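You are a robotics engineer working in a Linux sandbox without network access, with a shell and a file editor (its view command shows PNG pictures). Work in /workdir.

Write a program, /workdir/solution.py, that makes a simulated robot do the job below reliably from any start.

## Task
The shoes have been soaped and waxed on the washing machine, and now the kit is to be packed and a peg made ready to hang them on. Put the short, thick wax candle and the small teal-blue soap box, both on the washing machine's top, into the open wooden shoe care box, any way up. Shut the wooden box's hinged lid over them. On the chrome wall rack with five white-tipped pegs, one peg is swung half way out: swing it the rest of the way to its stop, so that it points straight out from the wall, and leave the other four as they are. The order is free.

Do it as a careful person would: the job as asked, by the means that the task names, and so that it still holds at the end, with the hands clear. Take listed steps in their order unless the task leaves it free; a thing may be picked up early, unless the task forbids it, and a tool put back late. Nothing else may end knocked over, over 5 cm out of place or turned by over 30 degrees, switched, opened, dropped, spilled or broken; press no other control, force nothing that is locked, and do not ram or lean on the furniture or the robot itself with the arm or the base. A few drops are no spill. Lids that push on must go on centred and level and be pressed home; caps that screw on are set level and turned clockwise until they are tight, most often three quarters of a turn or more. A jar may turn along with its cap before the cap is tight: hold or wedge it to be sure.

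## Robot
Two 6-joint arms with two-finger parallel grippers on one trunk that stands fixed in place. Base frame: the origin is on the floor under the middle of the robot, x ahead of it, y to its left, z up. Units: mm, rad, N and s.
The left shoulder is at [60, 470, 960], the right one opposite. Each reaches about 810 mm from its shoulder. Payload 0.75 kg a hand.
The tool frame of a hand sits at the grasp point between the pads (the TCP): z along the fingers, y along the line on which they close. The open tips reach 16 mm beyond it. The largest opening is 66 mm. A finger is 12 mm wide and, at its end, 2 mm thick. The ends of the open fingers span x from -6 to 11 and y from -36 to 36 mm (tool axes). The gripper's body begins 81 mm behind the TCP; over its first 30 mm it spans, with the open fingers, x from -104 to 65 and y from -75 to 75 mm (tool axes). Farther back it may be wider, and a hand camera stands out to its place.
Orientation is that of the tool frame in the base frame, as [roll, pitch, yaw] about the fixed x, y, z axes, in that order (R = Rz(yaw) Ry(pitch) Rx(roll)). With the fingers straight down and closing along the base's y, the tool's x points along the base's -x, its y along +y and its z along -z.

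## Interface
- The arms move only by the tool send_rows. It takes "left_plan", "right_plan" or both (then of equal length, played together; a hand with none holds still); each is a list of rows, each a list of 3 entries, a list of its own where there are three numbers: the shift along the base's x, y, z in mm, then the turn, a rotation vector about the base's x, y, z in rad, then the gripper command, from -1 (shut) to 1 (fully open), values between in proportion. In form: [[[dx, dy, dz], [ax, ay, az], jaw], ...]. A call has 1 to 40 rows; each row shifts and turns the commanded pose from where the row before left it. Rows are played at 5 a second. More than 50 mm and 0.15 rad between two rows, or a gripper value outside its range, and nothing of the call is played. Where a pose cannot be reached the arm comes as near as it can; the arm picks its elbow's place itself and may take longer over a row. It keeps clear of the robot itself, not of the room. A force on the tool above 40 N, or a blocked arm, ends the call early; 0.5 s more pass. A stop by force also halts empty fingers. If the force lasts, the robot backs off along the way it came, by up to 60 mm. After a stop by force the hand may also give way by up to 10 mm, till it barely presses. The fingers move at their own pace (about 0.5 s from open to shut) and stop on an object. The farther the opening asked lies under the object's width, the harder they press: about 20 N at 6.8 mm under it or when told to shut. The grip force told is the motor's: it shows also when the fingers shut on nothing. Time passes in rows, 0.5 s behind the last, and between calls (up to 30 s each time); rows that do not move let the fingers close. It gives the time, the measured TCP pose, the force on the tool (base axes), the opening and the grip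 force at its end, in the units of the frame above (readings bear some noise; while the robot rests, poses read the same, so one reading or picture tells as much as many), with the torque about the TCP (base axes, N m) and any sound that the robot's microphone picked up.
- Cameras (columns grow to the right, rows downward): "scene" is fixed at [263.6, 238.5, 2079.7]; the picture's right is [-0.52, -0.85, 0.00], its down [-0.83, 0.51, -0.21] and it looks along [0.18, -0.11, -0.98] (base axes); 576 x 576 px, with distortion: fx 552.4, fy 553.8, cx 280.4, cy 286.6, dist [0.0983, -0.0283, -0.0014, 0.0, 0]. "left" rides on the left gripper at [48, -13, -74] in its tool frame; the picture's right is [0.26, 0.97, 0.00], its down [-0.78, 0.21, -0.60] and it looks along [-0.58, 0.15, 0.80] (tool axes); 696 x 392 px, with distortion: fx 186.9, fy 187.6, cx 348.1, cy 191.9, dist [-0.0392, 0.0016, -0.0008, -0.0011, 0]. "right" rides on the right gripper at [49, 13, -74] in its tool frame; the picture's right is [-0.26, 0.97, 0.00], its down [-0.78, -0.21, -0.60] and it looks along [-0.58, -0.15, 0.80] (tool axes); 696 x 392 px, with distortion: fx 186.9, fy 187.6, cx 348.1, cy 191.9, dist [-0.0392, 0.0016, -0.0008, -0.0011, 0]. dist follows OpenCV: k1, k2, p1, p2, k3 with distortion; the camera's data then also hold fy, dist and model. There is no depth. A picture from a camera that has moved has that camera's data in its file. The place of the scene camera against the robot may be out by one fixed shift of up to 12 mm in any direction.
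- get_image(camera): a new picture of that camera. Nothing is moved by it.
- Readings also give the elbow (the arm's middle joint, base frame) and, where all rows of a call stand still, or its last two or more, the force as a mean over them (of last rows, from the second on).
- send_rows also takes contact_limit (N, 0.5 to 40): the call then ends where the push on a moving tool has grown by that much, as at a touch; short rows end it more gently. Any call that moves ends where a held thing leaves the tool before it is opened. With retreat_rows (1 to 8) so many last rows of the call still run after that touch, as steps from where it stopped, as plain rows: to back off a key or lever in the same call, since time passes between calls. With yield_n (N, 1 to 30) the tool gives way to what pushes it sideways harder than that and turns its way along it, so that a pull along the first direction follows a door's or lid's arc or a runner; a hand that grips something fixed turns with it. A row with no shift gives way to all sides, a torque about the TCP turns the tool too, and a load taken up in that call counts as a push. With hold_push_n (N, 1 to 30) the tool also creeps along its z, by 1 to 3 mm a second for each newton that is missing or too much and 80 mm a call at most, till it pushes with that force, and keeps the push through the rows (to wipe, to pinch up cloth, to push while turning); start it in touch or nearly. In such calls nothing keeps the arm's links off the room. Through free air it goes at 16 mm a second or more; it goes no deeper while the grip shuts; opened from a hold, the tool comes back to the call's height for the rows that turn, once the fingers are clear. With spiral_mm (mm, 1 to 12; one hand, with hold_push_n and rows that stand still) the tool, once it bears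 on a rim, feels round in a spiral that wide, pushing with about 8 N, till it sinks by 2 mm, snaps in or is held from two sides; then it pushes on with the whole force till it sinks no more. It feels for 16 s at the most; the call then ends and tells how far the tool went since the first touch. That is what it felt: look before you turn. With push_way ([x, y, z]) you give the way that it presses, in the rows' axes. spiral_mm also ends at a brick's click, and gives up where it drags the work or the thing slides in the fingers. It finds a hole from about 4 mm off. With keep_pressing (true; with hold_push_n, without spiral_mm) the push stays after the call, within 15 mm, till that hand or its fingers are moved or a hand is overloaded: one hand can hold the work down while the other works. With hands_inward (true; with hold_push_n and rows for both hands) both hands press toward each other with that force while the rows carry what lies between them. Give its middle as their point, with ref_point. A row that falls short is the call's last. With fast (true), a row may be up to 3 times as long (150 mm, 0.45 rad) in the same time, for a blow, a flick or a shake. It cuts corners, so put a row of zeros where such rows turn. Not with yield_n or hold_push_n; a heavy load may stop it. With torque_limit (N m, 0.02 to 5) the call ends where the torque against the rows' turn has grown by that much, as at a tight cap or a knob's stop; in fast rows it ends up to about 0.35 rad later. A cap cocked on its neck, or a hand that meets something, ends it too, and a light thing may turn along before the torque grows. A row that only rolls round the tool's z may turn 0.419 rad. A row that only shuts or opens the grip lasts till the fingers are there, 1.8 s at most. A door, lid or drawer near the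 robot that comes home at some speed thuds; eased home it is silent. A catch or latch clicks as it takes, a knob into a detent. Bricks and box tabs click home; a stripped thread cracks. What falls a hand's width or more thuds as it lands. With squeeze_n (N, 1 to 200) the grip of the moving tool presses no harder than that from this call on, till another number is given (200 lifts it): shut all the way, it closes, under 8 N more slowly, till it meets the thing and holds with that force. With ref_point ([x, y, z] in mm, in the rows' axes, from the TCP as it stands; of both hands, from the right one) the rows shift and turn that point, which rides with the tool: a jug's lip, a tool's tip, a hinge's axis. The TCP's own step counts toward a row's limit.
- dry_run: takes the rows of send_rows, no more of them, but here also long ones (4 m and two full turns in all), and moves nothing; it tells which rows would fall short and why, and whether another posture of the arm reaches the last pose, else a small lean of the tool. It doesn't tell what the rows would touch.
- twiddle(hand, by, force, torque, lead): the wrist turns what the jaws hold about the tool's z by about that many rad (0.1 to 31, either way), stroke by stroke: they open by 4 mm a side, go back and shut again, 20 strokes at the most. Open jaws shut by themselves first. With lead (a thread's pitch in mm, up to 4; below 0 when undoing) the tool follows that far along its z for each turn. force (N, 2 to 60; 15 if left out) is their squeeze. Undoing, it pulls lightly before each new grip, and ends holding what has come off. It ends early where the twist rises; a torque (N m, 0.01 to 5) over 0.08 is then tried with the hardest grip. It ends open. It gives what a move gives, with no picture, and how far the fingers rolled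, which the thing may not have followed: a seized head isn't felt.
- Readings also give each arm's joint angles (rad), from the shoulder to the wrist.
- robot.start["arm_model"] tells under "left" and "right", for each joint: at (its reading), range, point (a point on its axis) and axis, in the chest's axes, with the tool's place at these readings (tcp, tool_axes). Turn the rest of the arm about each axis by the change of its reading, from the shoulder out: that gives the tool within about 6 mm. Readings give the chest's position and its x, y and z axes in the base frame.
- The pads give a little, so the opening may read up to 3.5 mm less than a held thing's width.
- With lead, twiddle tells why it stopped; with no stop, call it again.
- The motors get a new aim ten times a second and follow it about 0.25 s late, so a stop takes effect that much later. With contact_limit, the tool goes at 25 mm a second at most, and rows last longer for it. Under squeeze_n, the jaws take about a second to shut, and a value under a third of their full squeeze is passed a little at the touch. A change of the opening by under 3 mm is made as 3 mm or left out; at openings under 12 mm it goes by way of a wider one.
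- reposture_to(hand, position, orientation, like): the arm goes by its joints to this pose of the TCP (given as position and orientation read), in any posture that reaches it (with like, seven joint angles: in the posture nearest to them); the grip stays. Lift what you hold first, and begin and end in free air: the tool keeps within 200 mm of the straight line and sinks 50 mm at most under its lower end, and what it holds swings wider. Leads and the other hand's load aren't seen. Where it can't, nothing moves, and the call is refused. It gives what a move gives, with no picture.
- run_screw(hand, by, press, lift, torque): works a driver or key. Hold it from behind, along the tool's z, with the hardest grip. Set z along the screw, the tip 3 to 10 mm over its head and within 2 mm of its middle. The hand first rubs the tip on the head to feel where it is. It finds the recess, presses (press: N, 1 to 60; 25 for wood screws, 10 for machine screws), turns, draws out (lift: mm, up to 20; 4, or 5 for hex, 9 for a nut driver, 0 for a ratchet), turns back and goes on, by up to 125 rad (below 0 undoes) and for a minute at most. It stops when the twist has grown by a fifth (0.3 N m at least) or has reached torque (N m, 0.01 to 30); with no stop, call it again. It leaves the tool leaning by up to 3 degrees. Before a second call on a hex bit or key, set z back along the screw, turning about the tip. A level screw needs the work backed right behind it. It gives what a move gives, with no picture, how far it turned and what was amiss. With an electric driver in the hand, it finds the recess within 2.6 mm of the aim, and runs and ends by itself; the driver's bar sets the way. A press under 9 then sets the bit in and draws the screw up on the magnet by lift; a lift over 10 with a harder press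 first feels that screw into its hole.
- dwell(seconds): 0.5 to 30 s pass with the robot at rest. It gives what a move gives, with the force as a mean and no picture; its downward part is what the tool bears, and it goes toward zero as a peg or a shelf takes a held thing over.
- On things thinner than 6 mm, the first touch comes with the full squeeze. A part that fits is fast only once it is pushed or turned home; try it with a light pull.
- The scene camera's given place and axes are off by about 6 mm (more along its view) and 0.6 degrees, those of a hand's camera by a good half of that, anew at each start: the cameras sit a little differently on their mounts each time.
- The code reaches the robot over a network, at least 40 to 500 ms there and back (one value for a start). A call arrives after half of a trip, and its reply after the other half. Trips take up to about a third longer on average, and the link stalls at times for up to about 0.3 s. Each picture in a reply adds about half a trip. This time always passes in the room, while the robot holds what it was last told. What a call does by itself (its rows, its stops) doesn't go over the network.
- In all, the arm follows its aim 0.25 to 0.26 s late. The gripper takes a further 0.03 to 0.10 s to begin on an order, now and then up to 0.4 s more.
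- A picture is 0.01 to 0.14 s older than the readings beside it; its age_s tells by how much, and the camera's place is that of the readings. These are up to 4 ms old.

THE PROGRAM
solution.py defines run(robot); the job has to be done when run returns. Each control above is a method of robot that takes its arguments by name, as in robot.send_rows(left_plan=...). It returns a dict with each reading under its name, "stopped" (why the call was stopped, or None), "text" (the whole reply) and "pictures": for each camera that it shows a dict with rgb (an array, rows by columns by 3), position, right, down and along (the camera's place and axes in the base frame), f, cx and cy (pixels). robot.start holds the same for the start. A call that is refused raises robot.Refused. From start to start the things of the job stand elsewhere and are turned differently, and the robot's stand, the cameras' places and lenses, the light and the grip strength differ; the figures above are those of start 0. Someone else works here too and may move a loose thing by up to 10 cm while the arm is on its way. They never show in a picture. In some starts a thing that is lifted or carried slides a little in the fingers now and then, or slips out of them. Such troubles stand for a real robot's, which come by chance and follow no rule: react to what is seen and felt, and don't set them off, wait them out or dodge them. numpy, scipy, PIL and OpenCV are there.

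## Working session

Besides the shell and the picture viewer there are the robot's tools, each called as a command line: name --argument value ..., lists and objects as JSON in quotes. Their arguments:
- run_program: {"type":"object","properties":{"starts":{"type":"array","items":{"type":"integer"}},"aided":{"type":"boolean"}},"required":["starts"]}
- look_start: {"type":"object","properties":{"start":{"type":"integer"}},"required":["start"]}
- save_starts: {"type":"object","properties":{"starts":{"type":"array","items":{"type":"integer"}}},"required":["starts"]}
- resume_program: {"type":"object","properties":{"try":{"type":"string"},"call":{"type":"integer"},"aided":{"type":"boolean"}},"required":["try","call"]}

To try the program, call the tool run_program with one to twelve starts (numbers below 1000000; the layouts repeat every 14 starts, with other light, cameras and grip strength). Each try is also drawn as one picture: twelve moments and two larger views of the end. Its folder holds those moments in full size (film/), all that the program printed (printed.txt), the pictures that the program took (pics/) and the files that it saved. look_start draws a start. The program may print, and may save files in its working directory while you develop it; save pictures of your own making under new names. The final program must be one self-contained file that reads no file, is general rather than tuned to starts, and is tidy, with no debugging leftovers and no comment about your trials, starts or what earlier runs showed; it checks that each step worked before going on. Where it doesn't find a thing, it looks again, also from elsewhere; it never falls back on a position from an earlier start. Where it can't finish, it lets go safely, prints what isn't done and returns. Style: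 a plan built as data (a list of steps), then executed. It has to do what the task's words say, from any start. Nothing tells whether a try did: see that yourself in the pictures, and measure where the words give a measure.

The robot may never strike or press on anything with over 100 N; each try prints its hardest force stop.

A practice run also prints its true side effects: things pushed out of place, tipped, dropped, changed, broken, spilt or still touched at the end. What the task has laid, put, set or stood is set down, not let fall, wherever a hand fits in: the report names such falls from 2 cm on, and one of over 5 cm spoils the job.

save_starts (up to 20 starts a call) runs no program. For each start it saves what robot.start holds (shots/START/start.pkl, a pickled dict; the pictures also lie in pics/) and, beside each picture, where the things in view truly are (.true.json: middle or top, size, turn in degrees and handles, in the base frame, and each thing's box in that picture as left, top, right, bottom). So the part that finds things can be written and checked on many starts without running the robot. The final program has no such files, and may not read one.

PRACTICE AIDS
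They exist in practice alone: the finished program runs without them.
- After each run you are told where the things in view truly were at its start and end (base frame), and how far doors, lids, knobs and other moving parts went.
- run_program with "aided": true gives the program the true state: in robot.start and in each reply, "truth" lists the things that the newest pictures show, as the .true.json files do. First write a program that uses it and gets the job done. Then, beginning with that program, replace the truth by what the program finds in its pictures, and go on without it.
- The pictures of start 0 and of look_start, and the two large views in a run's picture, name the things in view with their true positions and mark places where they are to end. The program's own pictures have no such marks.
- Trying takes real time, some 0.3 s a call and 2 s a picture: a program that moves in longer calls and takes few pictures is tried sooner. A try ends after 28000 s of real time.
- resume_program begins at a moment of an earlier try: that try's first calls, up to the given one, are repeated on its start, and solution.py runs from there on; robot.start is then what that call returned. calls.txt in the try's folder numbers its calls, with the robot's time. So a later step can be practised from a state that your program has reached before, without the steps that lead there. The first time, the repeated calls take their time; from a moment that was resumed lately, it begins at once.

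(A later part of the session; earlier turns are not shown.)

View /tmp/a.png

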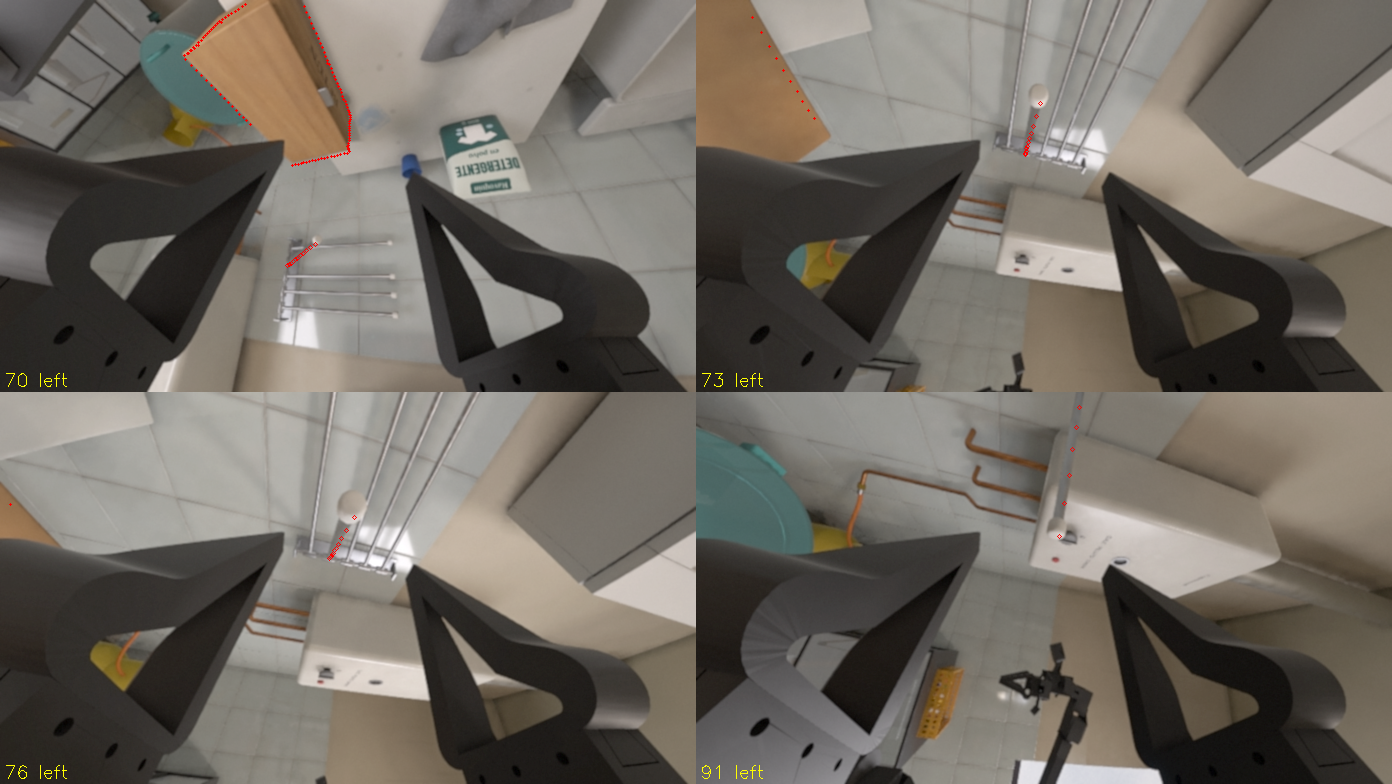

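```bash
cd /workdir; ls; ls dev runs; cat dev/build.sh; wc -l dev/p*.py; cat dev/p1_geometry.py
```

```text
dev
pics
runs
shots
solution.py
start0
dev:
base0.py
build.sh
cal.py
crops.py
dbg1.py
dbg2.py
errs.pkl
fing.py
fit0.py
fit1.py
lag.py
lagfit.py
lib.py
mont.py
p1_geometry.py
p2_vision.py
p3_world.py
p4_arm.py
p5_plans.py
p6_job.py
p9_debug.py
replay.py
tplan.py
tscene.py

runs:
002_start5
003_start9
004_start12
005_start9
006_start9
#!/bin/sh
cd /workdir/dev
cat p1_geometry.py p2_vision.py p3_world.py p4_arm.py p5_plans.py p6_job.py > ../solution.py
[ "$1" = debug ] && sed 's/ and f.f_code.co_filename == __file__//' p9_debug.py >> ../solution.py
python3 -m py_compile ../solution.py && rm -rf ../__pycache__; wc -l ../solution.py
  218 dev/p1_geometry.py
  153 dev/p2_vision.py
  340 dev/p3_world.py
  210 dev/p4_arm.py
  158 dev/p5_plans.py
  321 dev/p6_job.py
   76 dev/p9_debug.py
 1476 total
"""Pack the soap box and the candle, shut the wooden box and swing the peg out.

The things are known by their shapes and colours. Their outlines are fitted to every
picture, which tells both where they are and where the hand truly is. Grasps, places
and routes are then searched for against that model. Units are mm and rad.
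"""
import copy
import itertools
from collections import namedtuple

import cv2
import numpy as np
from scipy import ndimage
from scipy.spatial import ConvexHull
from scipy.spatial.transform import Rotation

DEG = np.pi / 180
UP = np.array([0.0, 0.0, 1.0])
FINGERS_DOWN = np.diag([-1.0, 1.0, -1.0])


class Trouble(Exception):
    """A step did not work out."""


def require(condition, otherwise):
    if not condition:
        raise Trouble(otherwise)


# ---------------------------------------------------------------- geometry

def turn(vector):
    return cv2.Rodrigues(np.asarray(vector, float))[0]


def rx(angle):
    return turn([angle, 0, 0])


def ry(angle):
    return turn([0, angle, 0])


def rz(angle):
    return turn([0, 0, angle])


def bearing(vector):
    return np.arctan2(vector[1], vector[0])


def length(vector):
    return np.linalg.norm(vector, axis=-1)


def ramp(value, low, high):
    return np.clip((value - low) / (high - low), 0, 1)


class Pose(namedtuple("Pose", "p R")):
    """A place and an orientation."""

    def carry(self, points):
        return np.asarray(points, float) @ self.R.T + self.p

    def local(self, points):
        return (points - self.p) @ self.R

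    def times(self, other):
        return Pose(self.carry(other.p), self.R @ other.R)

    def inverse(self):
        return Pose(-self.p @ self.R, self.R.T)

    def shifted(self, shift):
        return Pose(self.p + shift, self.R)

    def backed(self, distance):
        return self.shifted(-distance * self.R[:, 2])

    def moved(self, change):
        """The pose after a shift and a turn about its own place, six numbers in all."""
        return Pose(self.p + change[:3], turn(change[3:]) @ self.R)

    def to(self, other):
        """The shift and turn that lead to the other pose."""
        return np.r_[other.p - self.p, Rotation.from_matrix(other.R @ self.R.T).as_rotvec()]

    def line(self, other, count):
        return [self.moved(self.to(other) * t) for t in np.linspace(0, 1, count + 1)[1:]]


class Shape:
    """A convex solid, with points along its edges and throughout its volume."""

    def __init__(self, corners, spacing=8.0):
        self.corners = np.array(corners, float)
        self.low, self.high = self.corners.min(0), self.corners.max(0)
        self.middle, self.radius = (self.low + self.high) / 2, length(self.high - self.low) / 2
        hull = ConvexHull(self.corners)
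        self.planes = np.unique(hull.equations.round(5), axis=0)
        normals, samples = hull.equations[:, :3], []
        for face, neighbours in enumerate(hull.neighbors):
            for k, other in enumerate(neighbours):
                if other > face and normals[face] @ normals[other] < 0.9999:
                    a, b = self.corners[np.delete(hull.simplices[face], k)]
                    count = max(1, round(length(b - a) / spacing))
                    samples += [(a + t * (b - a), (b - a) / length(b - a), normals[face], normals[other])
                                for t in (np.arange(count) + 0.5) / count]
        self.edge, self.tangent, self.normal_a, self.normal_b = np.array(samples).transpose(1, 0, 2)
        grid = np.array(list(itertools.product(*(
            np.linspace(a, b, int((b - a) / max(spacing, 16)) + 2) for a, b in zip(self.low, self.high)))))
        inside = (grid @ self.planes[:, :3].T + self.planes[:, 3]).max(1) < 0.1
        self.cloud = np.vstack([self.corners, self.edge, grid[inside]])

    def hit(self, origin, rays):
        """How far each ray goes before it enters the solid."""
        facing = rays @ self.planes[:, :3].T
        reach = -(self.planes[:, :3] @ origin + self.planes[:, 3]) / np.where(facing == 0, 1e-9, facing)
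        enter = np.where(facing < 0, reach, -np.inf).max(1)
        leave = np.where(facing >= 0, reach, np.inf).min(1)
        return np.where((enter < leave) & (leave > 0), np.maximum(enter, 0), np.inf)

    def distance(self, points):
        """The signed distance of each point from the solid's bounding block."""
        beyond = np.maximum(self.low - points, points - self.high)
        return length(np.maximum(beyond, 0)) + np.minimum(beyond.max(1), 0)


def block(xs, ys, zs, spacing=8.0):
    return Shape(list(itertools.product(xs, ys, zs)), spacing)


def cylinder(radius, zs, spacing=6.0):
    return Shape([(radius * np.cos(a), radius * np.sin(a), z)
                  for a in np.arange(24) * 15 * DEG for z in zs], spacing)


def finger(side, grow=0.0):
    """The wedge of one finger in the tool frame, with the gripper shut."""
    levels = [(16 + grow, -0.5, 9.5, 0, 2), (-45, -21, 27, 3, 27), (-81, -28, 27, 4, 28)]
    return Shape([(x, side * y, z) for z, x0, x1, y0, y1 in levels
                  for x in (x0 - grow, x1 + grow) for y in (y0 - grow, y1 + grow)])


Body = namedtuple("Body", "name shape pose")


def clearance(movers, obstacles, enough):
    """The least distance between two groups of bodies, if it is under what is enough."""
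    middles = np.array([m.pose.carry(m.shape.middle) for m in movers])
    radii = np.array([m.shape.radius for m in movers])
    for _, shape, pose in obstacles:
        for mover, bound in zip(movers, shape.distance(pose.local(middles)) - radii):
            if bound < enough:
                enough = min(enough, shape.distance(pose.local(mover.pose.carry(mover.shape.cloud))).min())
    return enough


def best_of(options, merit, most, needed):
    """Of (cost, option) pairs, the option with the greatest merit less cost. Merit must exceed what is needed."""
    best, best_net = None, -np.inf
    for cost, option in sorted(options, key=lambda pair: pair[0]):
        floor = max(best_net + cost, needed)
        if floor >= most:
            break
        value = merit(option, floor)
        if value > floor:
            best, best_net = option, value - cost
    return best


def least(values, floor=-np.inf):
    """The least of the values; it stops at the first that is no more than the floor."""
    lowest = np.inf
    for value in values:
        lowest = min(lowest, value)
        if lowest <= floor:
            break
    return lowest


# The wooden box: origin under its middle, x along its length, hinge on the +y side.
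BOX_INSIDE = np.array([120.0, 65.0])
BOX_FLOOR, BOX_RIM = 6.0, 120.0
BOX_WALLS = [block((-128.6, 128.6), (65, 74.2), (0, BOX_RIM)),
             block((-128.6, 128.6), (-74.2, -65), (0, BOX_RIM)),
             block((120, 128.6), (-74.2, 74.2), (0, BOX_RIM)),
             block((-128.6, -120), (-74.2, 74.2), (0, BOX_RIM))]
BOX_BOTTOM = block((-126, 126), (-72, 72), (1, BOX_FLOOR), 300)
HINGE = np.array([0.0, 77.0, BOX_RIM])
LID_WIDTH, LID_THICKNESS, LID_OPEN = 152.0, 8.0, 100 * DEG
LID = block((-130, 130), (-LID_WIDTH, -1), (0.5, LID_THICKNESS - 0.5))
CLASP = block((-25, 25), (-LID_WIDTH - 14, -LID_WIDTH), (-14, 10))
WORKTOP_HEIGHT, LOW_CLUTTER = 850.0, 45.0
GROUND = block((-2000, 2000), (-2000, 2000), (-500, 0), 5000)

# The loose things: their shape about their middle, and the ways in which they can rest.
SHAPES = {"soap": block((-44.2, 44.2), (-19.2, 19.2), (-30.2, 30.2), 5), "candle": cylinder(21.0, (-24.8, 24.8))}
RESTS = {"soap": [np.eye(3), rx(90 * DEG), ry(90 * DEG)], "candle": [np.eye(3), ry(90 * DEG)]}
PRINTED = {"soap": np.array([0.0, 1.0, 0.0])}  # the two faces across this axis bear print, not the thing's colour

# The peg: origin in its white tip, x along it towards its pivot.
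PEG_LENGTH, PEG_RADIUS, TIP_RADIUS = 350.0, 5.7, 8.5
PEG = block((-9, PEG_LENGTH), (-8, 8), (-8, 8), 50)

# The hand in the tool frame, and the links of the arm, each with z along it.
FULL_OPENING = 66.0
FINGERTIP, PAD = np.array([4.5, 0.0, 16.0]), np.array([4.0, 0.0, 0.0])
FINGERS = {side: finger(side) for side in (-1, 1)}
FINGER_SHADES = {side: finger(side, 3.0) for side in (-1, 1)}
FINGER_OUTLINE = np.array([[-21.8, 5.6, -50], [-0.3, 0.2, 16], [9.5, 0.6, 16], [17.0, 15.9, -20]])
PALM = [block((-32, 32), (-75, 75), (-113, -81), 12), block((-106, -32), (-27, 27), (-150, -81), 12),
        block((-30, 30), (-38, 38), (-220, -113), 12)]
HAND_CAMERA = block((32, 65), (-26, 26), (-108, -74), 12)
FOREARM = [block((-20, 20), (-24, 24), (-40, 200), 12), block((-23, 23), (-39, 39), (200, 320), 12)]
UPPER_ARM = block((-45, 45), (-45, 45), (0, 340), 50)
```

```bash
cd /workdir/dev; cat p2_vision.py p3_world.py
```

```text
# ---------------------------------------------------------------- pictures

class View:
    """One picture, with its lens and with maps of how well each pixel fits each colour."""

    def __init__(self, camera, picture):
        self.camera = camera
        u, _, v = np.linalg.svd(np.array([picture["right"], picture["down"], picture["along"]], float).T)
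        self.given = Pose(np.array(picture["position"], float), u @ v)
        self.focus = np.array([picture["f"], picture.get("fy", picture["f"])], float)
        self.centre = np.array([picture["cx"], picture["cy"]], float)
        self.dist = np.array(picture.get("dist", np.zeros(5)), float)
        self.rgb = cv2.GaussianBlur(np.asarray(picture["rgb"], np.float32), (0, 0), 0.8) + 6
        red, green, blue = np.log(self.rgb).transpose(2, 0, 1)
        warm, leafy, light = red - blue, green - (red + blue) / 2, self.rgb.mean(2)
        plain = abs(warm) < max(0.35, np.percentile(abs(warm), 20))
        pale = plain & (light >= np.percentile(light[plain], 65))
        warm, leafy = warm - np.median(warm[pale]), leafy - np.median(leafy[pale])
        self.light, self.warm = light / np.median(light[pale]), warm
        self.maps = {
            "box": ramp(warm, 0.25, 0.6) * ramp(leafy, 0.3, 0.2),
            "soap": ramp(-warm, 0.12, 0.5) * ramp(leafy, -0.1, -0.03) * ramp(leafy, 0.25, 0.17),
            "candle": (np.clip(warm, -0.05, 0.25) * 3.5 + 0.5) * np.minimum(self.light, 1.7) * ramp(warm, 0.55, 0.4),
            "peg": np.minimum(self.light, 2.0) * ramp(warm, 0.55, 0.4) * ramp(warm, -0.25, -0.05),
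            "hand": ramp(self.light, 0.55, 0.25) * ramp(abs(warm), 0.45, 0.25)}

    def project(self, eye, points):
        seen = eye.local(np.atleast_2d(points))
        x, y = seen[:, :2].T / np.maximum(seen[:, 2], 1e-3)
        r2 = x * x + y * y
        k1, k2, p1, p2, k3 = self.dist
        radial = 1 + r2 * (k1 + r2 * (k2 + r2 * k3))
        pixels = np.c_[x * radial + 2 * p1 * x * y + p2 * (r2 + 2 * x * x),
                       y * radial + 2 * p2 * x * y + p1 * (r2 + 2 * y * y)] * self.focus + self.centre
        pixels[(r2 > 1.6 * np.sum((self.centre / self.focus) ** 2)) | (seen[:, 2] < 5)] = -1000
        return pixels

    def rays(self, eye, pixels):
        lens = np.array([[self.focus[0], 0, self.centre[0]], [0, self.focus[1], self.centre[1]], [0, 0, 1]])
        flat = cv2.undistortPointsIter(np.array(pixels, float).reshape(-1, 1, 2), lens, self.dist,
                                       None, None, (cv2.TERM_CRITERIA_COUNT, 20, 0))[:, 0]
        rays = np.c_[flat, np.ones(len(flat))] @ eye.R.T
        return rays / length(rays)[:, None]

    def shows(self, pixels):
        return np.all((pixels > 4) & (pixels < np.array(self.light.shape[::-1]) - 5), axis=-1)

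    @staticmethod
    def read(image, pixels):
        return ndimage.map_coordinates(image, [pixels[..., 1], pixels[..., 0]], order=1, mode="nearest")

    def outward(self, eye, points, tangents, away):
        """Where edge points fall in the picture, and the way across each edge on the given side."""
        pixels = self.project(eye, points)
        along = self.project(eye, points + 0.5 * tangents) - pixels
        across = np.c_[along[:, 1], -along[:, 0]] / (length(along)[:, None] + 1e-9)
        side = np.sum((self.project(eye, points + 0.5 * away) - pixels) * across, axis=1)
        return pixels, across * np.sign(side)[:, None]

    def edges(self, name, pixels, across, reach):
        """On each line across an outline: where the named colour ends, and whether it does."""
        steps = np.arange(-reach - 4, reach + 4.1, 0.5)
        lines = pixels[:, None] + across[:, None] * steps[:, None]
        fall = -2 * ndimage.gaussian_filter1d(self.read(self.maps[name], lines), 2, order=1, axis=1)
        fall *= (abs(steps) <= reach) * (1 - 0.4 * (steps / reach) ** 2)
        best, rows = fall.argmax(1), np.arange(len(lines))
        colours = np.stack([self.read(self.rgb[..., c], lines) for c in range(3)], axis=-1)
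        change = colours[rows, np.maximum(best - 6, 0)] - colours[rows, best + 6]
        slope = -ndimage.gaussian_filter1d(np.sum(colours * change[:, None], axis=2), 1.5, order=1, axis=1)
        weight = np.maximum(slope, 0) ** 3 * (abs(steps - steps[best, None]) <= 2.5) + 1e-9 * (fall > 0)
        offset = weight @ steps / (weight.sum(1) + 1e-12)
        return pixels + across * offset[:, None], fall[rows, best] > 0.04

    @staticmethod
    def spots(image, radius, count, sides=slice(6, 11)):
        """The round patches of about this radius that stand out most from the brighter of their twelve sides."""
        smooth = cv2.GaussianBlur(image.astype(np.float32), (0, 0), max(0.3 * radius, 0.5))
        ring = np.sort([ndimage.shift(smooth, (1.5 * radius + 1.5) * np.array([np.sin(a), np.cos(a)]),
                                      order=0, mode="nearest") for a in np.arange(12) * 30 * DEG], axis=0)
        contrast = cv2.GaussianBlur(smooth - ring[sides].mean(0), (0, 0), max(0.3 * radius, 0.5))
        v, u = np.nonzero((contrast == ndimage.maximum_filter(contrast, int(2 * radius) + 1)) & (contrast > 0.04))
        order = np.argsort(-contrast[v, u])[:count]
        return np.c_[u, v][order].astype(float), contrast[v, u][order]

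    def tips(self, radius, count):
        return self.spots(self.maps["peg"], radius, count, slice(9, 11))

    def rod_contrast(self, eye, tip, heading, shades):
        """How clearly a peg with this tip and heading stands out from both sides, and how much of it shows."""
        way = rz(heading)[:, 0]
        points = tip + np.linspace(20, 0.7 * PEG_LENGTH, 30)[:, None] * way
        points = points[self.shows(self.project(eye, points)) & unshaded(eye.p, points, shades)]
        if len(points) < 8:
            return 0.0
        side = np.cross(way, points - eye.p)
        side *= PEG_RADIUS / length(side)[:, None]
        pixels = self.project(eye, points)
        half = self.project(eye, points + side) - pixels
        inner = self.read(self.light, pixels[:, None] + half[:, None] * np.linspace(-0.7, 0.7, 7)[:, None])
        rim = half * (1.2 + 2 / (length(half)[:, None] + 1e-6))
        one, other = self.read(self.light, pixels + rim), self.read(self.light, pixels - rim)
        ridge = np.maximum(inner.max(1) - np.maximum(one, other), 0) + np.maximum(np.minimum(one, other) - inner.min(1), 0)
        return float(np.mean(np.sqrt(np.minimum(ridge / (one + other), 0.3))) ** 2)


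def depths(origin, rays, bodies):
    """For each body and ray: how far the ray goes before it meets the body."""
    return np.array([b.shape.hit(b.pose.local(origin), rays @ b.pose.R) for b in bodies]
                    + [np.full(len(rays), 1e6)])


def unshaded(origin, points, bodies):
    distance = length(points - origin)
    return depths(origin, (points - origin) / distance[:, None], bodies).min(0) > distance - 2


def robust_fit(residuals, start, mean, spread, scale):
    """A few Gauss-Newton steps on pixel residuals under a Gaussian prior; gives the state and its covariance."""
    state, steps = start.copy(), 0.01 * np.sqrt(np.diag(spread))
    misfit = residuals(state)
    slopes = np.array([(residuals(state + step * unit) - misfit) / step
                       for step, unit in zip(steps, np.eye(len(state)))]).T
    prior = np.linalg.inv(spread)
    for _ in range(4):
        now = misfit + slopes @ (state - start)
        weight = 1 / (1 + (now / scale) ** 2) / (2 * scale) ** 2
        information = slopes.T @ (slopes * weight[:, None]) + prior
        state -= np.linalg.solve(information, slopes.T @ (weight * now) + prior @ (state - mean))
    return state, np.linalg.inv(information)


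def camera_mount(view, tool, opening):
    """Where a hand camera sits in the tool frame, found from the outline of the fingers in its picture."""
    given, change = tool.inverse().times(view.given), np.zeros(6)
    points, tangents, away = [], [], []
    for side in (-1, 1):
        corners = (FINGER_OUTLINE + [0, opening / 2, 0]) * [1, side, 1]
        for a, b, count in zip(corners, corners[1:], (22, 3, 14)):
            points += list(np.linspace(a, b, count + 2)[1:-1])
            tangents += [(b - a) / length(b - a)] * count
            away += [((a + b) / 2 - corners.mean(0)) / 20] * count
    points, spread = np.array(points), np.diag(np.repeat([3.5, 0.3 * DEG], 3) ** 2)
    for reach in (16, 12, 8, 5, 3, 3):
        pixels, across = view.outward(given.moved(change), points, np.array(tangents), np.array(away))
        found, good = view.edges("hand", pixels, across, reach)

        def residuals(x):
            return np.sum((view.project(given.moved(x), points) - found) * across, axis=1)[good]

        change, _ = robust_fit(residuals, change, np.zeros(6), spread, max(reach / 4, 0.7))
    return given.moved(change) if np.sum(abs(residuals(change)) < 1) > len(points) / 2 else given


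# ---------------------------------------------------------------- what is where

# What is estimated, with the doubt about each number before it is seen.
# Cameras and hands: the shift and turn from where they are read to where they are.
# Box: x, y, heading. Soap and candle: x, y, heading, height over the top. Peg: tip and heading.
DOUBTS = {"scene": [9] * 3 + [0.6 * DEG] * 3, "left": [4] * 3 + [3 * DEG] * 3, "right": [4] * 3 + [3 * DEG] * 3,
          "top": [15], "box": [60, 60, 20 * DEG], "lid": [4 * DEG],
          "soap": [50, 50, 25 * DEG, 2], "candle": [50, 50, 25 * DEG, 2], "peg": [50, 50, 50, 1 * DEG]}
# How far each may be expected to wander from one picture to the next.
DRIFTS = {"scene": [1] * 3 + [0.03 * DEG] * 3, "box": [3, 3, 1 * DEG], "lid": [0.5 * DEG],
          "soap": [6, 6, 6 * DEG, 0.5], "candle": [6, 6, 6 * DEG, 0.5]}
SLOTS = dict(zip(DOUBTS, np.split(np.arange(sum(map(len, DOUBTS.values()))),
                                  np.cumsum([len(doubt) for doubt in DOUBTS.values()]))))
GOOD_FIT = {"box": 0.6, "soap": 0.5, "candle": 0.55}
CLEAR_TIP, CLEAR_ROD = 0.08, 0.06

# A picture with what the robot knew as it was taken: the camera in the tool frame, the tool as read,
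# and a function that gives the bodies of the robot that may hide things.
Shot = namedtuple("Shot", "view mount tool shades")


class World:
    """A Kalman filter over the places of the things and the errors of the cameras and hands."""

    def __init__(self):
        self.state = np.zeros(sum(map(len, DOUBTS.values())))
        self.state[SLOTS["top"]], self.state[SLOTS["lid"]] = WORKTOP_HEIGHT, LID_OPEN
        self.spread = np.diag(np.concatenate(list(DOUBTS.values())) ** 2)
        self.known, self.rests = set(), {}

    def __getitem__(self, name):
        values = self.state[SLOTS[name]]
        return values if len(values) > 1 else values[0]

    def clone(self):
        return copy.deepcopy(self)

    def adopt(self, other):
        self.__dict__.update(other.__dict__)

    def plant(self, name, values, rest=None):
        """Start the estimate of one thing afresh."""
        slot = SLOTS[name]
        self.state[slot] = values
        self.spread[slot, :] = self.spread[:, slot] = 0
        self.spread[slot, slot] = np.square(DOUBTS[name])
        self.known.add(name)
        self.rests[name] = rest

    def loosen(self, name, doubts):
        self.spread[SLOTS[name], SLOTS[name]] += np.square(doubts)

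    def follow_arm(self, side, joint_change):
        """The error of a hand's reading changes with the posture: forget part of it."""
        slot = SLOTS[side]
        kept = np.exp(-np.repeat([0.08 + 0.5 * joint_change, 0.01 + 0.1 * joint_change], 3))
        self.state[slot] *= kept
        self.spread[slot, :] *= kept[:, None]
        self.spread[:, slot] *= kept
        self.loosen(side, DOUBTS[side] * np.sqrt(1 - kept ** 2))

    def pose(self, name):
        if name == "box":
            x, y, heading = self["box"]
            return Pose(np.array([x, y, self["top"]]), rz(heading))
        if name == "lid":
            return self.lid_at(self["lid"])
        if name == "peg":
            return Pose(self["peg"][:3], rz(self["peg"][3]))
        x, y, heading, lift = self[name]
        heading *= not self.is_round(name)
        half_height = abs(self.rests[name][2]) @ SHAPES[name].high
        return Pose(np.array([x, y, self["top"] + lift + half_height]), rz(heading) @ self.rests[name])

    def is_round(self, name):
        return name == "candle" and self.rests[name][2, 2] > 0.5

    def lid_at(self, angle):
        return self.pose("box").times(Pose(HINGE, rx(-angle)))

    def bodies(self, name):
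        if name not in self.known:
            return []
        if name == "box":
            pose = self.pose("box")
            return [Body(name, s, pose) for s in BOX_WALLS + [BOX_BOTTOM]] + [Body(name, LID, self.pose("lid"))]
        return [Body(name, PEG if name == "peg" else SHAPES[name], self.pose(name))]

    def all_bodies(self, but=None):
        return [body for name in ("box", "soap", "candle", "peg") if name != but for body in self.bodies(name)]

    def ground(self, height=0.0):
        return Body("top", GROUND, Pose(UP * (self["top"] + height), np.eye(3)))

    def over_box(self, point):
        return bool(np.all(abs(self.pose("box").local(point)[:2]) < BOX_INSIDE))

    def true_pose(self, side, read):
        return read.moved(self[side])

    def read_pose(self, side, true):
        return true.moved(-self[side])

    def eye(self, shot):
        if shot.mount is None:
            return shot.view.given.moved(self["scene"])
        return self.true_pose(shot.view.camera, shot.tool).times(shot.mount)

    def outline(self, shot, name):
        """The points of a thing's outline that the picture should show: body, point, pixel and way outward."""
        view, eye, own = shot.view, self.eye(shot), self.bodies(name)
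        others = self.all_bodies(but=name) + shot.shades(self)
        parts = []
        for k, (_, shape, pose) in enumerate(own):
            sight = pose.local(eye.p) - shape.edge
            shows_a, shows_b = ((np.sum(sight * normal, 1) > 0) & (abs(normal @ PRINTED.get(name, np.zeros(3))) < 0.5)
                                for normal in (shape.normal_a, shape.normal_b))
            rim = shows_a != shows_b
            near, far = np.where(shows_a[:, None], [shape.normal_a, shape.normal_b], [shape.normal_b, shape.normal_a])
            away = (far - near * np.sum(near * far, 1)[:, None])[rim]
            points = pose.carry(shape.edge[rim])
            pixels, across = view.outward(eye, points, shape.tangent[rim] @ pose.R.T, away @ pose.R.T)
            parts.append((np.full(len(points), k), shape.edge[rim], pixels, across, length(points - eye.p)))
        body, point, pixel, across, distance = map(np.concatenate, zip(*parts))
        keep = view.shows(pixel)
        if keep.any():
            outside, inside = (view.rays(eye, (pixel + step * across)[keep]) for step in (2.5, -1.0))
            hidden = np.minimum(depths(eye.p, outside, others), depths(eye.p, inside, others)).min(0)
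            free = (depths(eye.p, outside, own).min(0) >= 1e6) | (name in PRINTED)
            keep[keep] = (hidden > distance[keep] - 3) & free
        return body[keep], point[keep], pixel[keep], across[keep]

    def update(self, names, residuals, prior, scale):
        """Fit the named parts of the state to the residuals; the rest follows by its correlation."""
        free = np.concatenate([SLOTS[name] for name in names])
        mean, spread = prior

        def at(values):
            self.state[free] = values
            return residuals()

        before = spread[np.ix_(free, free)]
        values, after = robust_fit(at, self.state[free], mean[free], before, scale)
        gain = np.linalg.solve(before, spread[free]).T
        self.state = mean + gain @ (values - mean[free])
        self.spread = spread - gain @ (before - after) @ gain.T

    def fit(self, shot, name, reaches):
        """Draw a thing's outline onto the picture's edges. Gives the share of it that then matches."""
        prior, view = (self.state.copy(), self.spread.copy()), shot.view
        for reach in reaches:
            body, point, pixel, across = self.outline(shot, name)
            if len(body) < 10:
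                return 0.0
            found, good = view.edges(name, pixel, across, reach)

            def residuals():
                poses = [b.pose for b in self.bodies(name)]
                points = (np.einsum("nij,nj->ni", np.array([p.R for p in poses])[body], point)
                          + np.array([p.p for p in poses])[body])
                return np.sum((view.project(self.eye(shot), points) - found) * across, axis=1)[good]

            self.update([view.camera, "top", name] + ["lid"] * (name == "box"), residuals, prior, max(reach / 4, 0.8))
        slack = 1.0 + 1.2 * view.focus[0] / length(self.pose(name).p - self.eye(shot).p)
        return float(np.sum(ramp(abs(residuals()), 1.5 * slack, 0.5 * slack)) / (len(body) + 3))

    def seeds(self, shot, name):
        """Places near the height of the top where the picture has the thing's colour."""
        view, eye = shot.view, self.eye(shot)
        level = self["top"] + (BOX_RIM if name == "box" else 40)
        if name == "candle":
            step, corner = 3.0, self.pose("box").p[:2] - 400
            grid = np.mgrid[0:800:step, 0:800:step].T + corner
            pixels = view.project(eye, np.c_[grid.reshape(-1, 2), np.full(grid.size // 2, level)]).reshape(grid.shape)
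            plan = view.read(view.maps[name] * (view.warm > 0.02), pixels) * view.shows(pixels)
            places = view.spots(plan, 22 / step, 5)[0] * step + corner
            return [np.r_[place, level] for place in places]
        mask = ndimage.binary_opening(view.maps[name] > 0.6, iterations=2 if name == "box" else 1)
        labels, count = ndimage.label(ndimage.binary_closing(mask, iterations=3))
        areas, seeds = np.bincount(labels.ravel())[1:], []
        for label in np.argsort(-areas)[:4] + 1:
            ray = view.rays(eye, ndimage.center_of_mass(labels == label)[::-1])[0]
            distance = (level - eye.p[2]) / min(ray[2], -1e-3)
            place, area = eye.p + distance * ray, areas[label - 1] * (distance / view.focus[0]) ** 2
            if area > (12000 if name == "box" else 300) and length(place[:2]) < 1100:
                seeds.append(place)
        return seeds

    def search(self, shot, name):
        """Look for a thing all over the picture. Gives the best fit's score and the world that goes with it."""
        trials = []
        for seed in self.seeds(shot, name):
            if name == "box":
                starts = [(np.r_[seed[:2], a * DEG], None, 1.0) for a in range(0, 360, 20)]
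            else:
                lift = BOX_FLOOR if self.over_box(seed) else 0
                starts = [(np.r_[seed[:2], a * DEG, lift], rest, 0.92 if k else 1.0)
                          for k, rest in enumerate(RESTS[name])
                          for a in (range(0, 180, 45) if k or name == "soap" else [0])]
            for values, rest, liking in starts:
                trial = self.clone()
                trial.plant(name, values, rest)
                score = trial.fit(shot, name, (30, 20, 12, 6) if name == "box" else (14, 8, 5))
                trials.append((score * liking, liking, trial.state[SLOTS[name]], rest))
        best = (0.0, self)
        for _, liking, values, rest in sorted(trials, key=lambda t: -t[0])[:4]:
            trial = self.clone()
            if name != "box":
                values[3] = BOX_FLOOR if self.over_box(np.r_[values[:2], 0]) else 0
            trial.plant(name, values, rest)
            score = trial.fit(shot, name, (12, 8, 5, 3, 3) if name == "box" else (6, 4, 3, 3)) * liking
            if score > best[0] and trial.plausible(shot, name) and trial.share_shown(shot, name) > 0.5:
                best = (score, trial)
        return best

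    def plausible(self, shot, name):
        """Whether a fitted thing has its colour inside its outline and stands where a thing can stand."""
        _, _, pixel, across = self.outline(shot, name)
        if len(pixel) < 14:
            return False
        view, inside = shot.view, pixel - 3.5 * across
        if name == "box":
            return np.mean(view.read(view.maps[name], inside)) > 0.5
        pose = self.pose(name)
        walls = min(b.shape.distance(b.pose.local(pose.p[None]))[0] for b in self.bodies("box"))
        if name == "soap":
            return walls > 8 and np.mean(view.read(view.maps[name], inside)) > 0.45
        return walls > 8 and np.median(view.read(view.warm, inside)) > 0.06 and np.median(view.read(view.light, inside)) > 0.5

    def share_shown(self, shot, name):
        """How much of a thing would be in the picture and not behind something else."""
        if name not in self.known:
            return 0.0
        eye, points = self.eye(shot), np.vstack([b.pose.carry(b.shape.edge[::3]) for b in self.bodies(name)])
        return np.mean(shot.view.shows(shot.view.project(eye, points))
                       & unshaded(eye.p, points, self.all_bodies(but=name) + shot.shades(self)))

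    def observe(self, shot, names, sought=None):
        """Take in a picture. Gives the names of the things that it showed."""
        for name, drift in DRIFTS.items():
            self.loosen(name, drift)
        seen = set()
        for name in names:
            if name != "box" and "box" not in self.known:
                break
            share, score, best = self.share_shown(shot, name), 0.0, self
            if share > (0.1 if name == "box" else 0.35):
                best = self.clone()
                wide = (24, 16, 10) if name == "box" else (14, 9)
                score = best.fit(shot, name, wide + (6, 4, 3, 3)) * best.plausible(shot, name)
            if score < GOOD_FIT[name] + 0.1 and (share > 0.6 or name == sought or name not in self.known):
                other_score, other = self.search(shot, name)
                if other_score > max(score, GOOD_FIT[name]) + 0.08:
                    score, best = other_score, other
            if score > GOOD_FIT[name]:
                self.adopt(best)
                seen.add(name)
        return seen

    def find_lid(self, shot):
        """Fit the lid anew after it was moved. Tells whether the picture shows how it stands."""
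        trials = []
        for angle in np.arange(0, 111, 10) * DEG:
            trial = self.clone()
            trial.plant("lid", angle)
            trials.append((trial.fit(shot, "box", (12, 8, 5, 3, 3)), trial))
        score, best = max(trials, key=lambda pair: pair[0])
        if score > GOOD_FIT["box"]:
            self.adopt(best)
        return score > GOOD_FIT["box"]

    def peg_heading(self, sightings, headings):
        """The heading in which a rod runs most clearly from the tip as each picture has it, and how clearly."""
        contrasts = []
        for shot, tip in sightings:
            eye, shades = self.eye(shot), shot.shades(self)
            contrasts.append([shot.view.rod_contrast(eye, tip, heading, shades) for heading in headings])
        best = ndimage.gaussian_filter1d(np.sum(contrasts, axis=0), 1.0).argmax()
        return headings[best], np.max(contrasts, axis=0)[best]

    def find_peg(self, shots):
        """Look for a white tip that three pictures agree on, at the end of a rod that stands away from the wall."""
        bundles = []
        for shot in shots:
            pixels, contrasts = map(np.concatenate, zip(*(shot.view.tips(radius, 14) for radius in (2.8, 4.2))))
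            if len(pixels):
                bundles.append((shot, self.eye(shot).p, shot.view.rays(self.eye(shot), pixels), contrasts))
        tips = []
        for (_, a, rays_a, _), (_, b, rays_b, _) in itertools.combinations(bundles, 2):
            for ray_a, ray_b in itertools.product(rays_a, rays_b):
                far_a, far_b = np.linalg.lstsq(np.c_[ray_a, -ray_b], b - a, rcond=None)[0]
                one, other = a + far_a * ray_a, b + far_b * ray_b
                if (min(far_a, far_b) > 80 and ray_a @ ray_b < 0.9 and length(one - other) < 22
                        and 150 < one[2] - self["top"] < 600 and 300 < one[0] < 800
                        and all(length(one - tip) > 12 for tip in tips)):
                    tips.append((one + other) / 2)
        best = (0.0, None, None)
        for tip in tips:
            sightings, support = [], 0.0
            for shot, origin, rays, contrasts in bundles:
                nearest = origin + rays * (rays @ (tip - origin))[:, None]
                merits = contrasts * ramp(length(nearest - tip), 22, 6)
                if merits.max() > CLEAR_TIP / 2:
                    sightings.append((shot, nearest[merits.argmax()]))
                    support += merits.max()
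            if len(sightings) >= 3:
                heading, contrast = self.peg_heading(sightings, np.arange(-76, 77, 1.0) * DEG)
                if contrast > CLEAR_ROD and abs(heading) < 70 * DEG and support * contrast > best[0]:
                    best = (support * contrast, np.r_[tip, heading], sightings)
        if best[0]:
            self.plant("peg", best[1])
            for shot, pixel in [(shot, shot.view.project(self.eye(shot), tip)[0]) for shot, tip in best[2]]:
                self.fit_tip(shot, pixel)
        return best[0] > 0

    def fit_tip(self, shot, pixel):
        def residuals():
            return shot.view.project(self.eye(shot), self["peg"][:3])[0] - pixel

        prior = (self.state.copy(), self.spread.copy())
        for scale in (30, 8, 2, 1):
            self.update([shot.view.camera, "peg"], residuals, prior, scale)

    def follow_peg(self, shot):
        """Look for the peg's tip near where it should be. Gives its place as this picture has it, or None."""
        view, eye, tip = shot.view, self.eye(shot), self["peg"][:3]
        expected = view.project(eye, tip)[0]
        if not view.shows(expected) or not unshaded(eye.p, tip[None], shot.shades(self))[0]:
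            return None
        distance = length(tip - eye.p)
        radius = length(view.project(eye, tip + TIP_RADIUS * eye.R[:, :2].T) - expected).mean()
        pixels, contrasts = view.tips(0.8 * radius, 60)
        merits = contrasts * ramp(length(pixels - expected) * TIP_RADIUS / radius, 45, 15)
        if not np.any(merits > CLEAR_TIP):
            return None
        pixel = pixels[merits.argmax()]
        self.fit_tip(shot, pixel)
        return self.eye(shot).p + distance * view.rays(self.eye(shot), pixel)[0]
```

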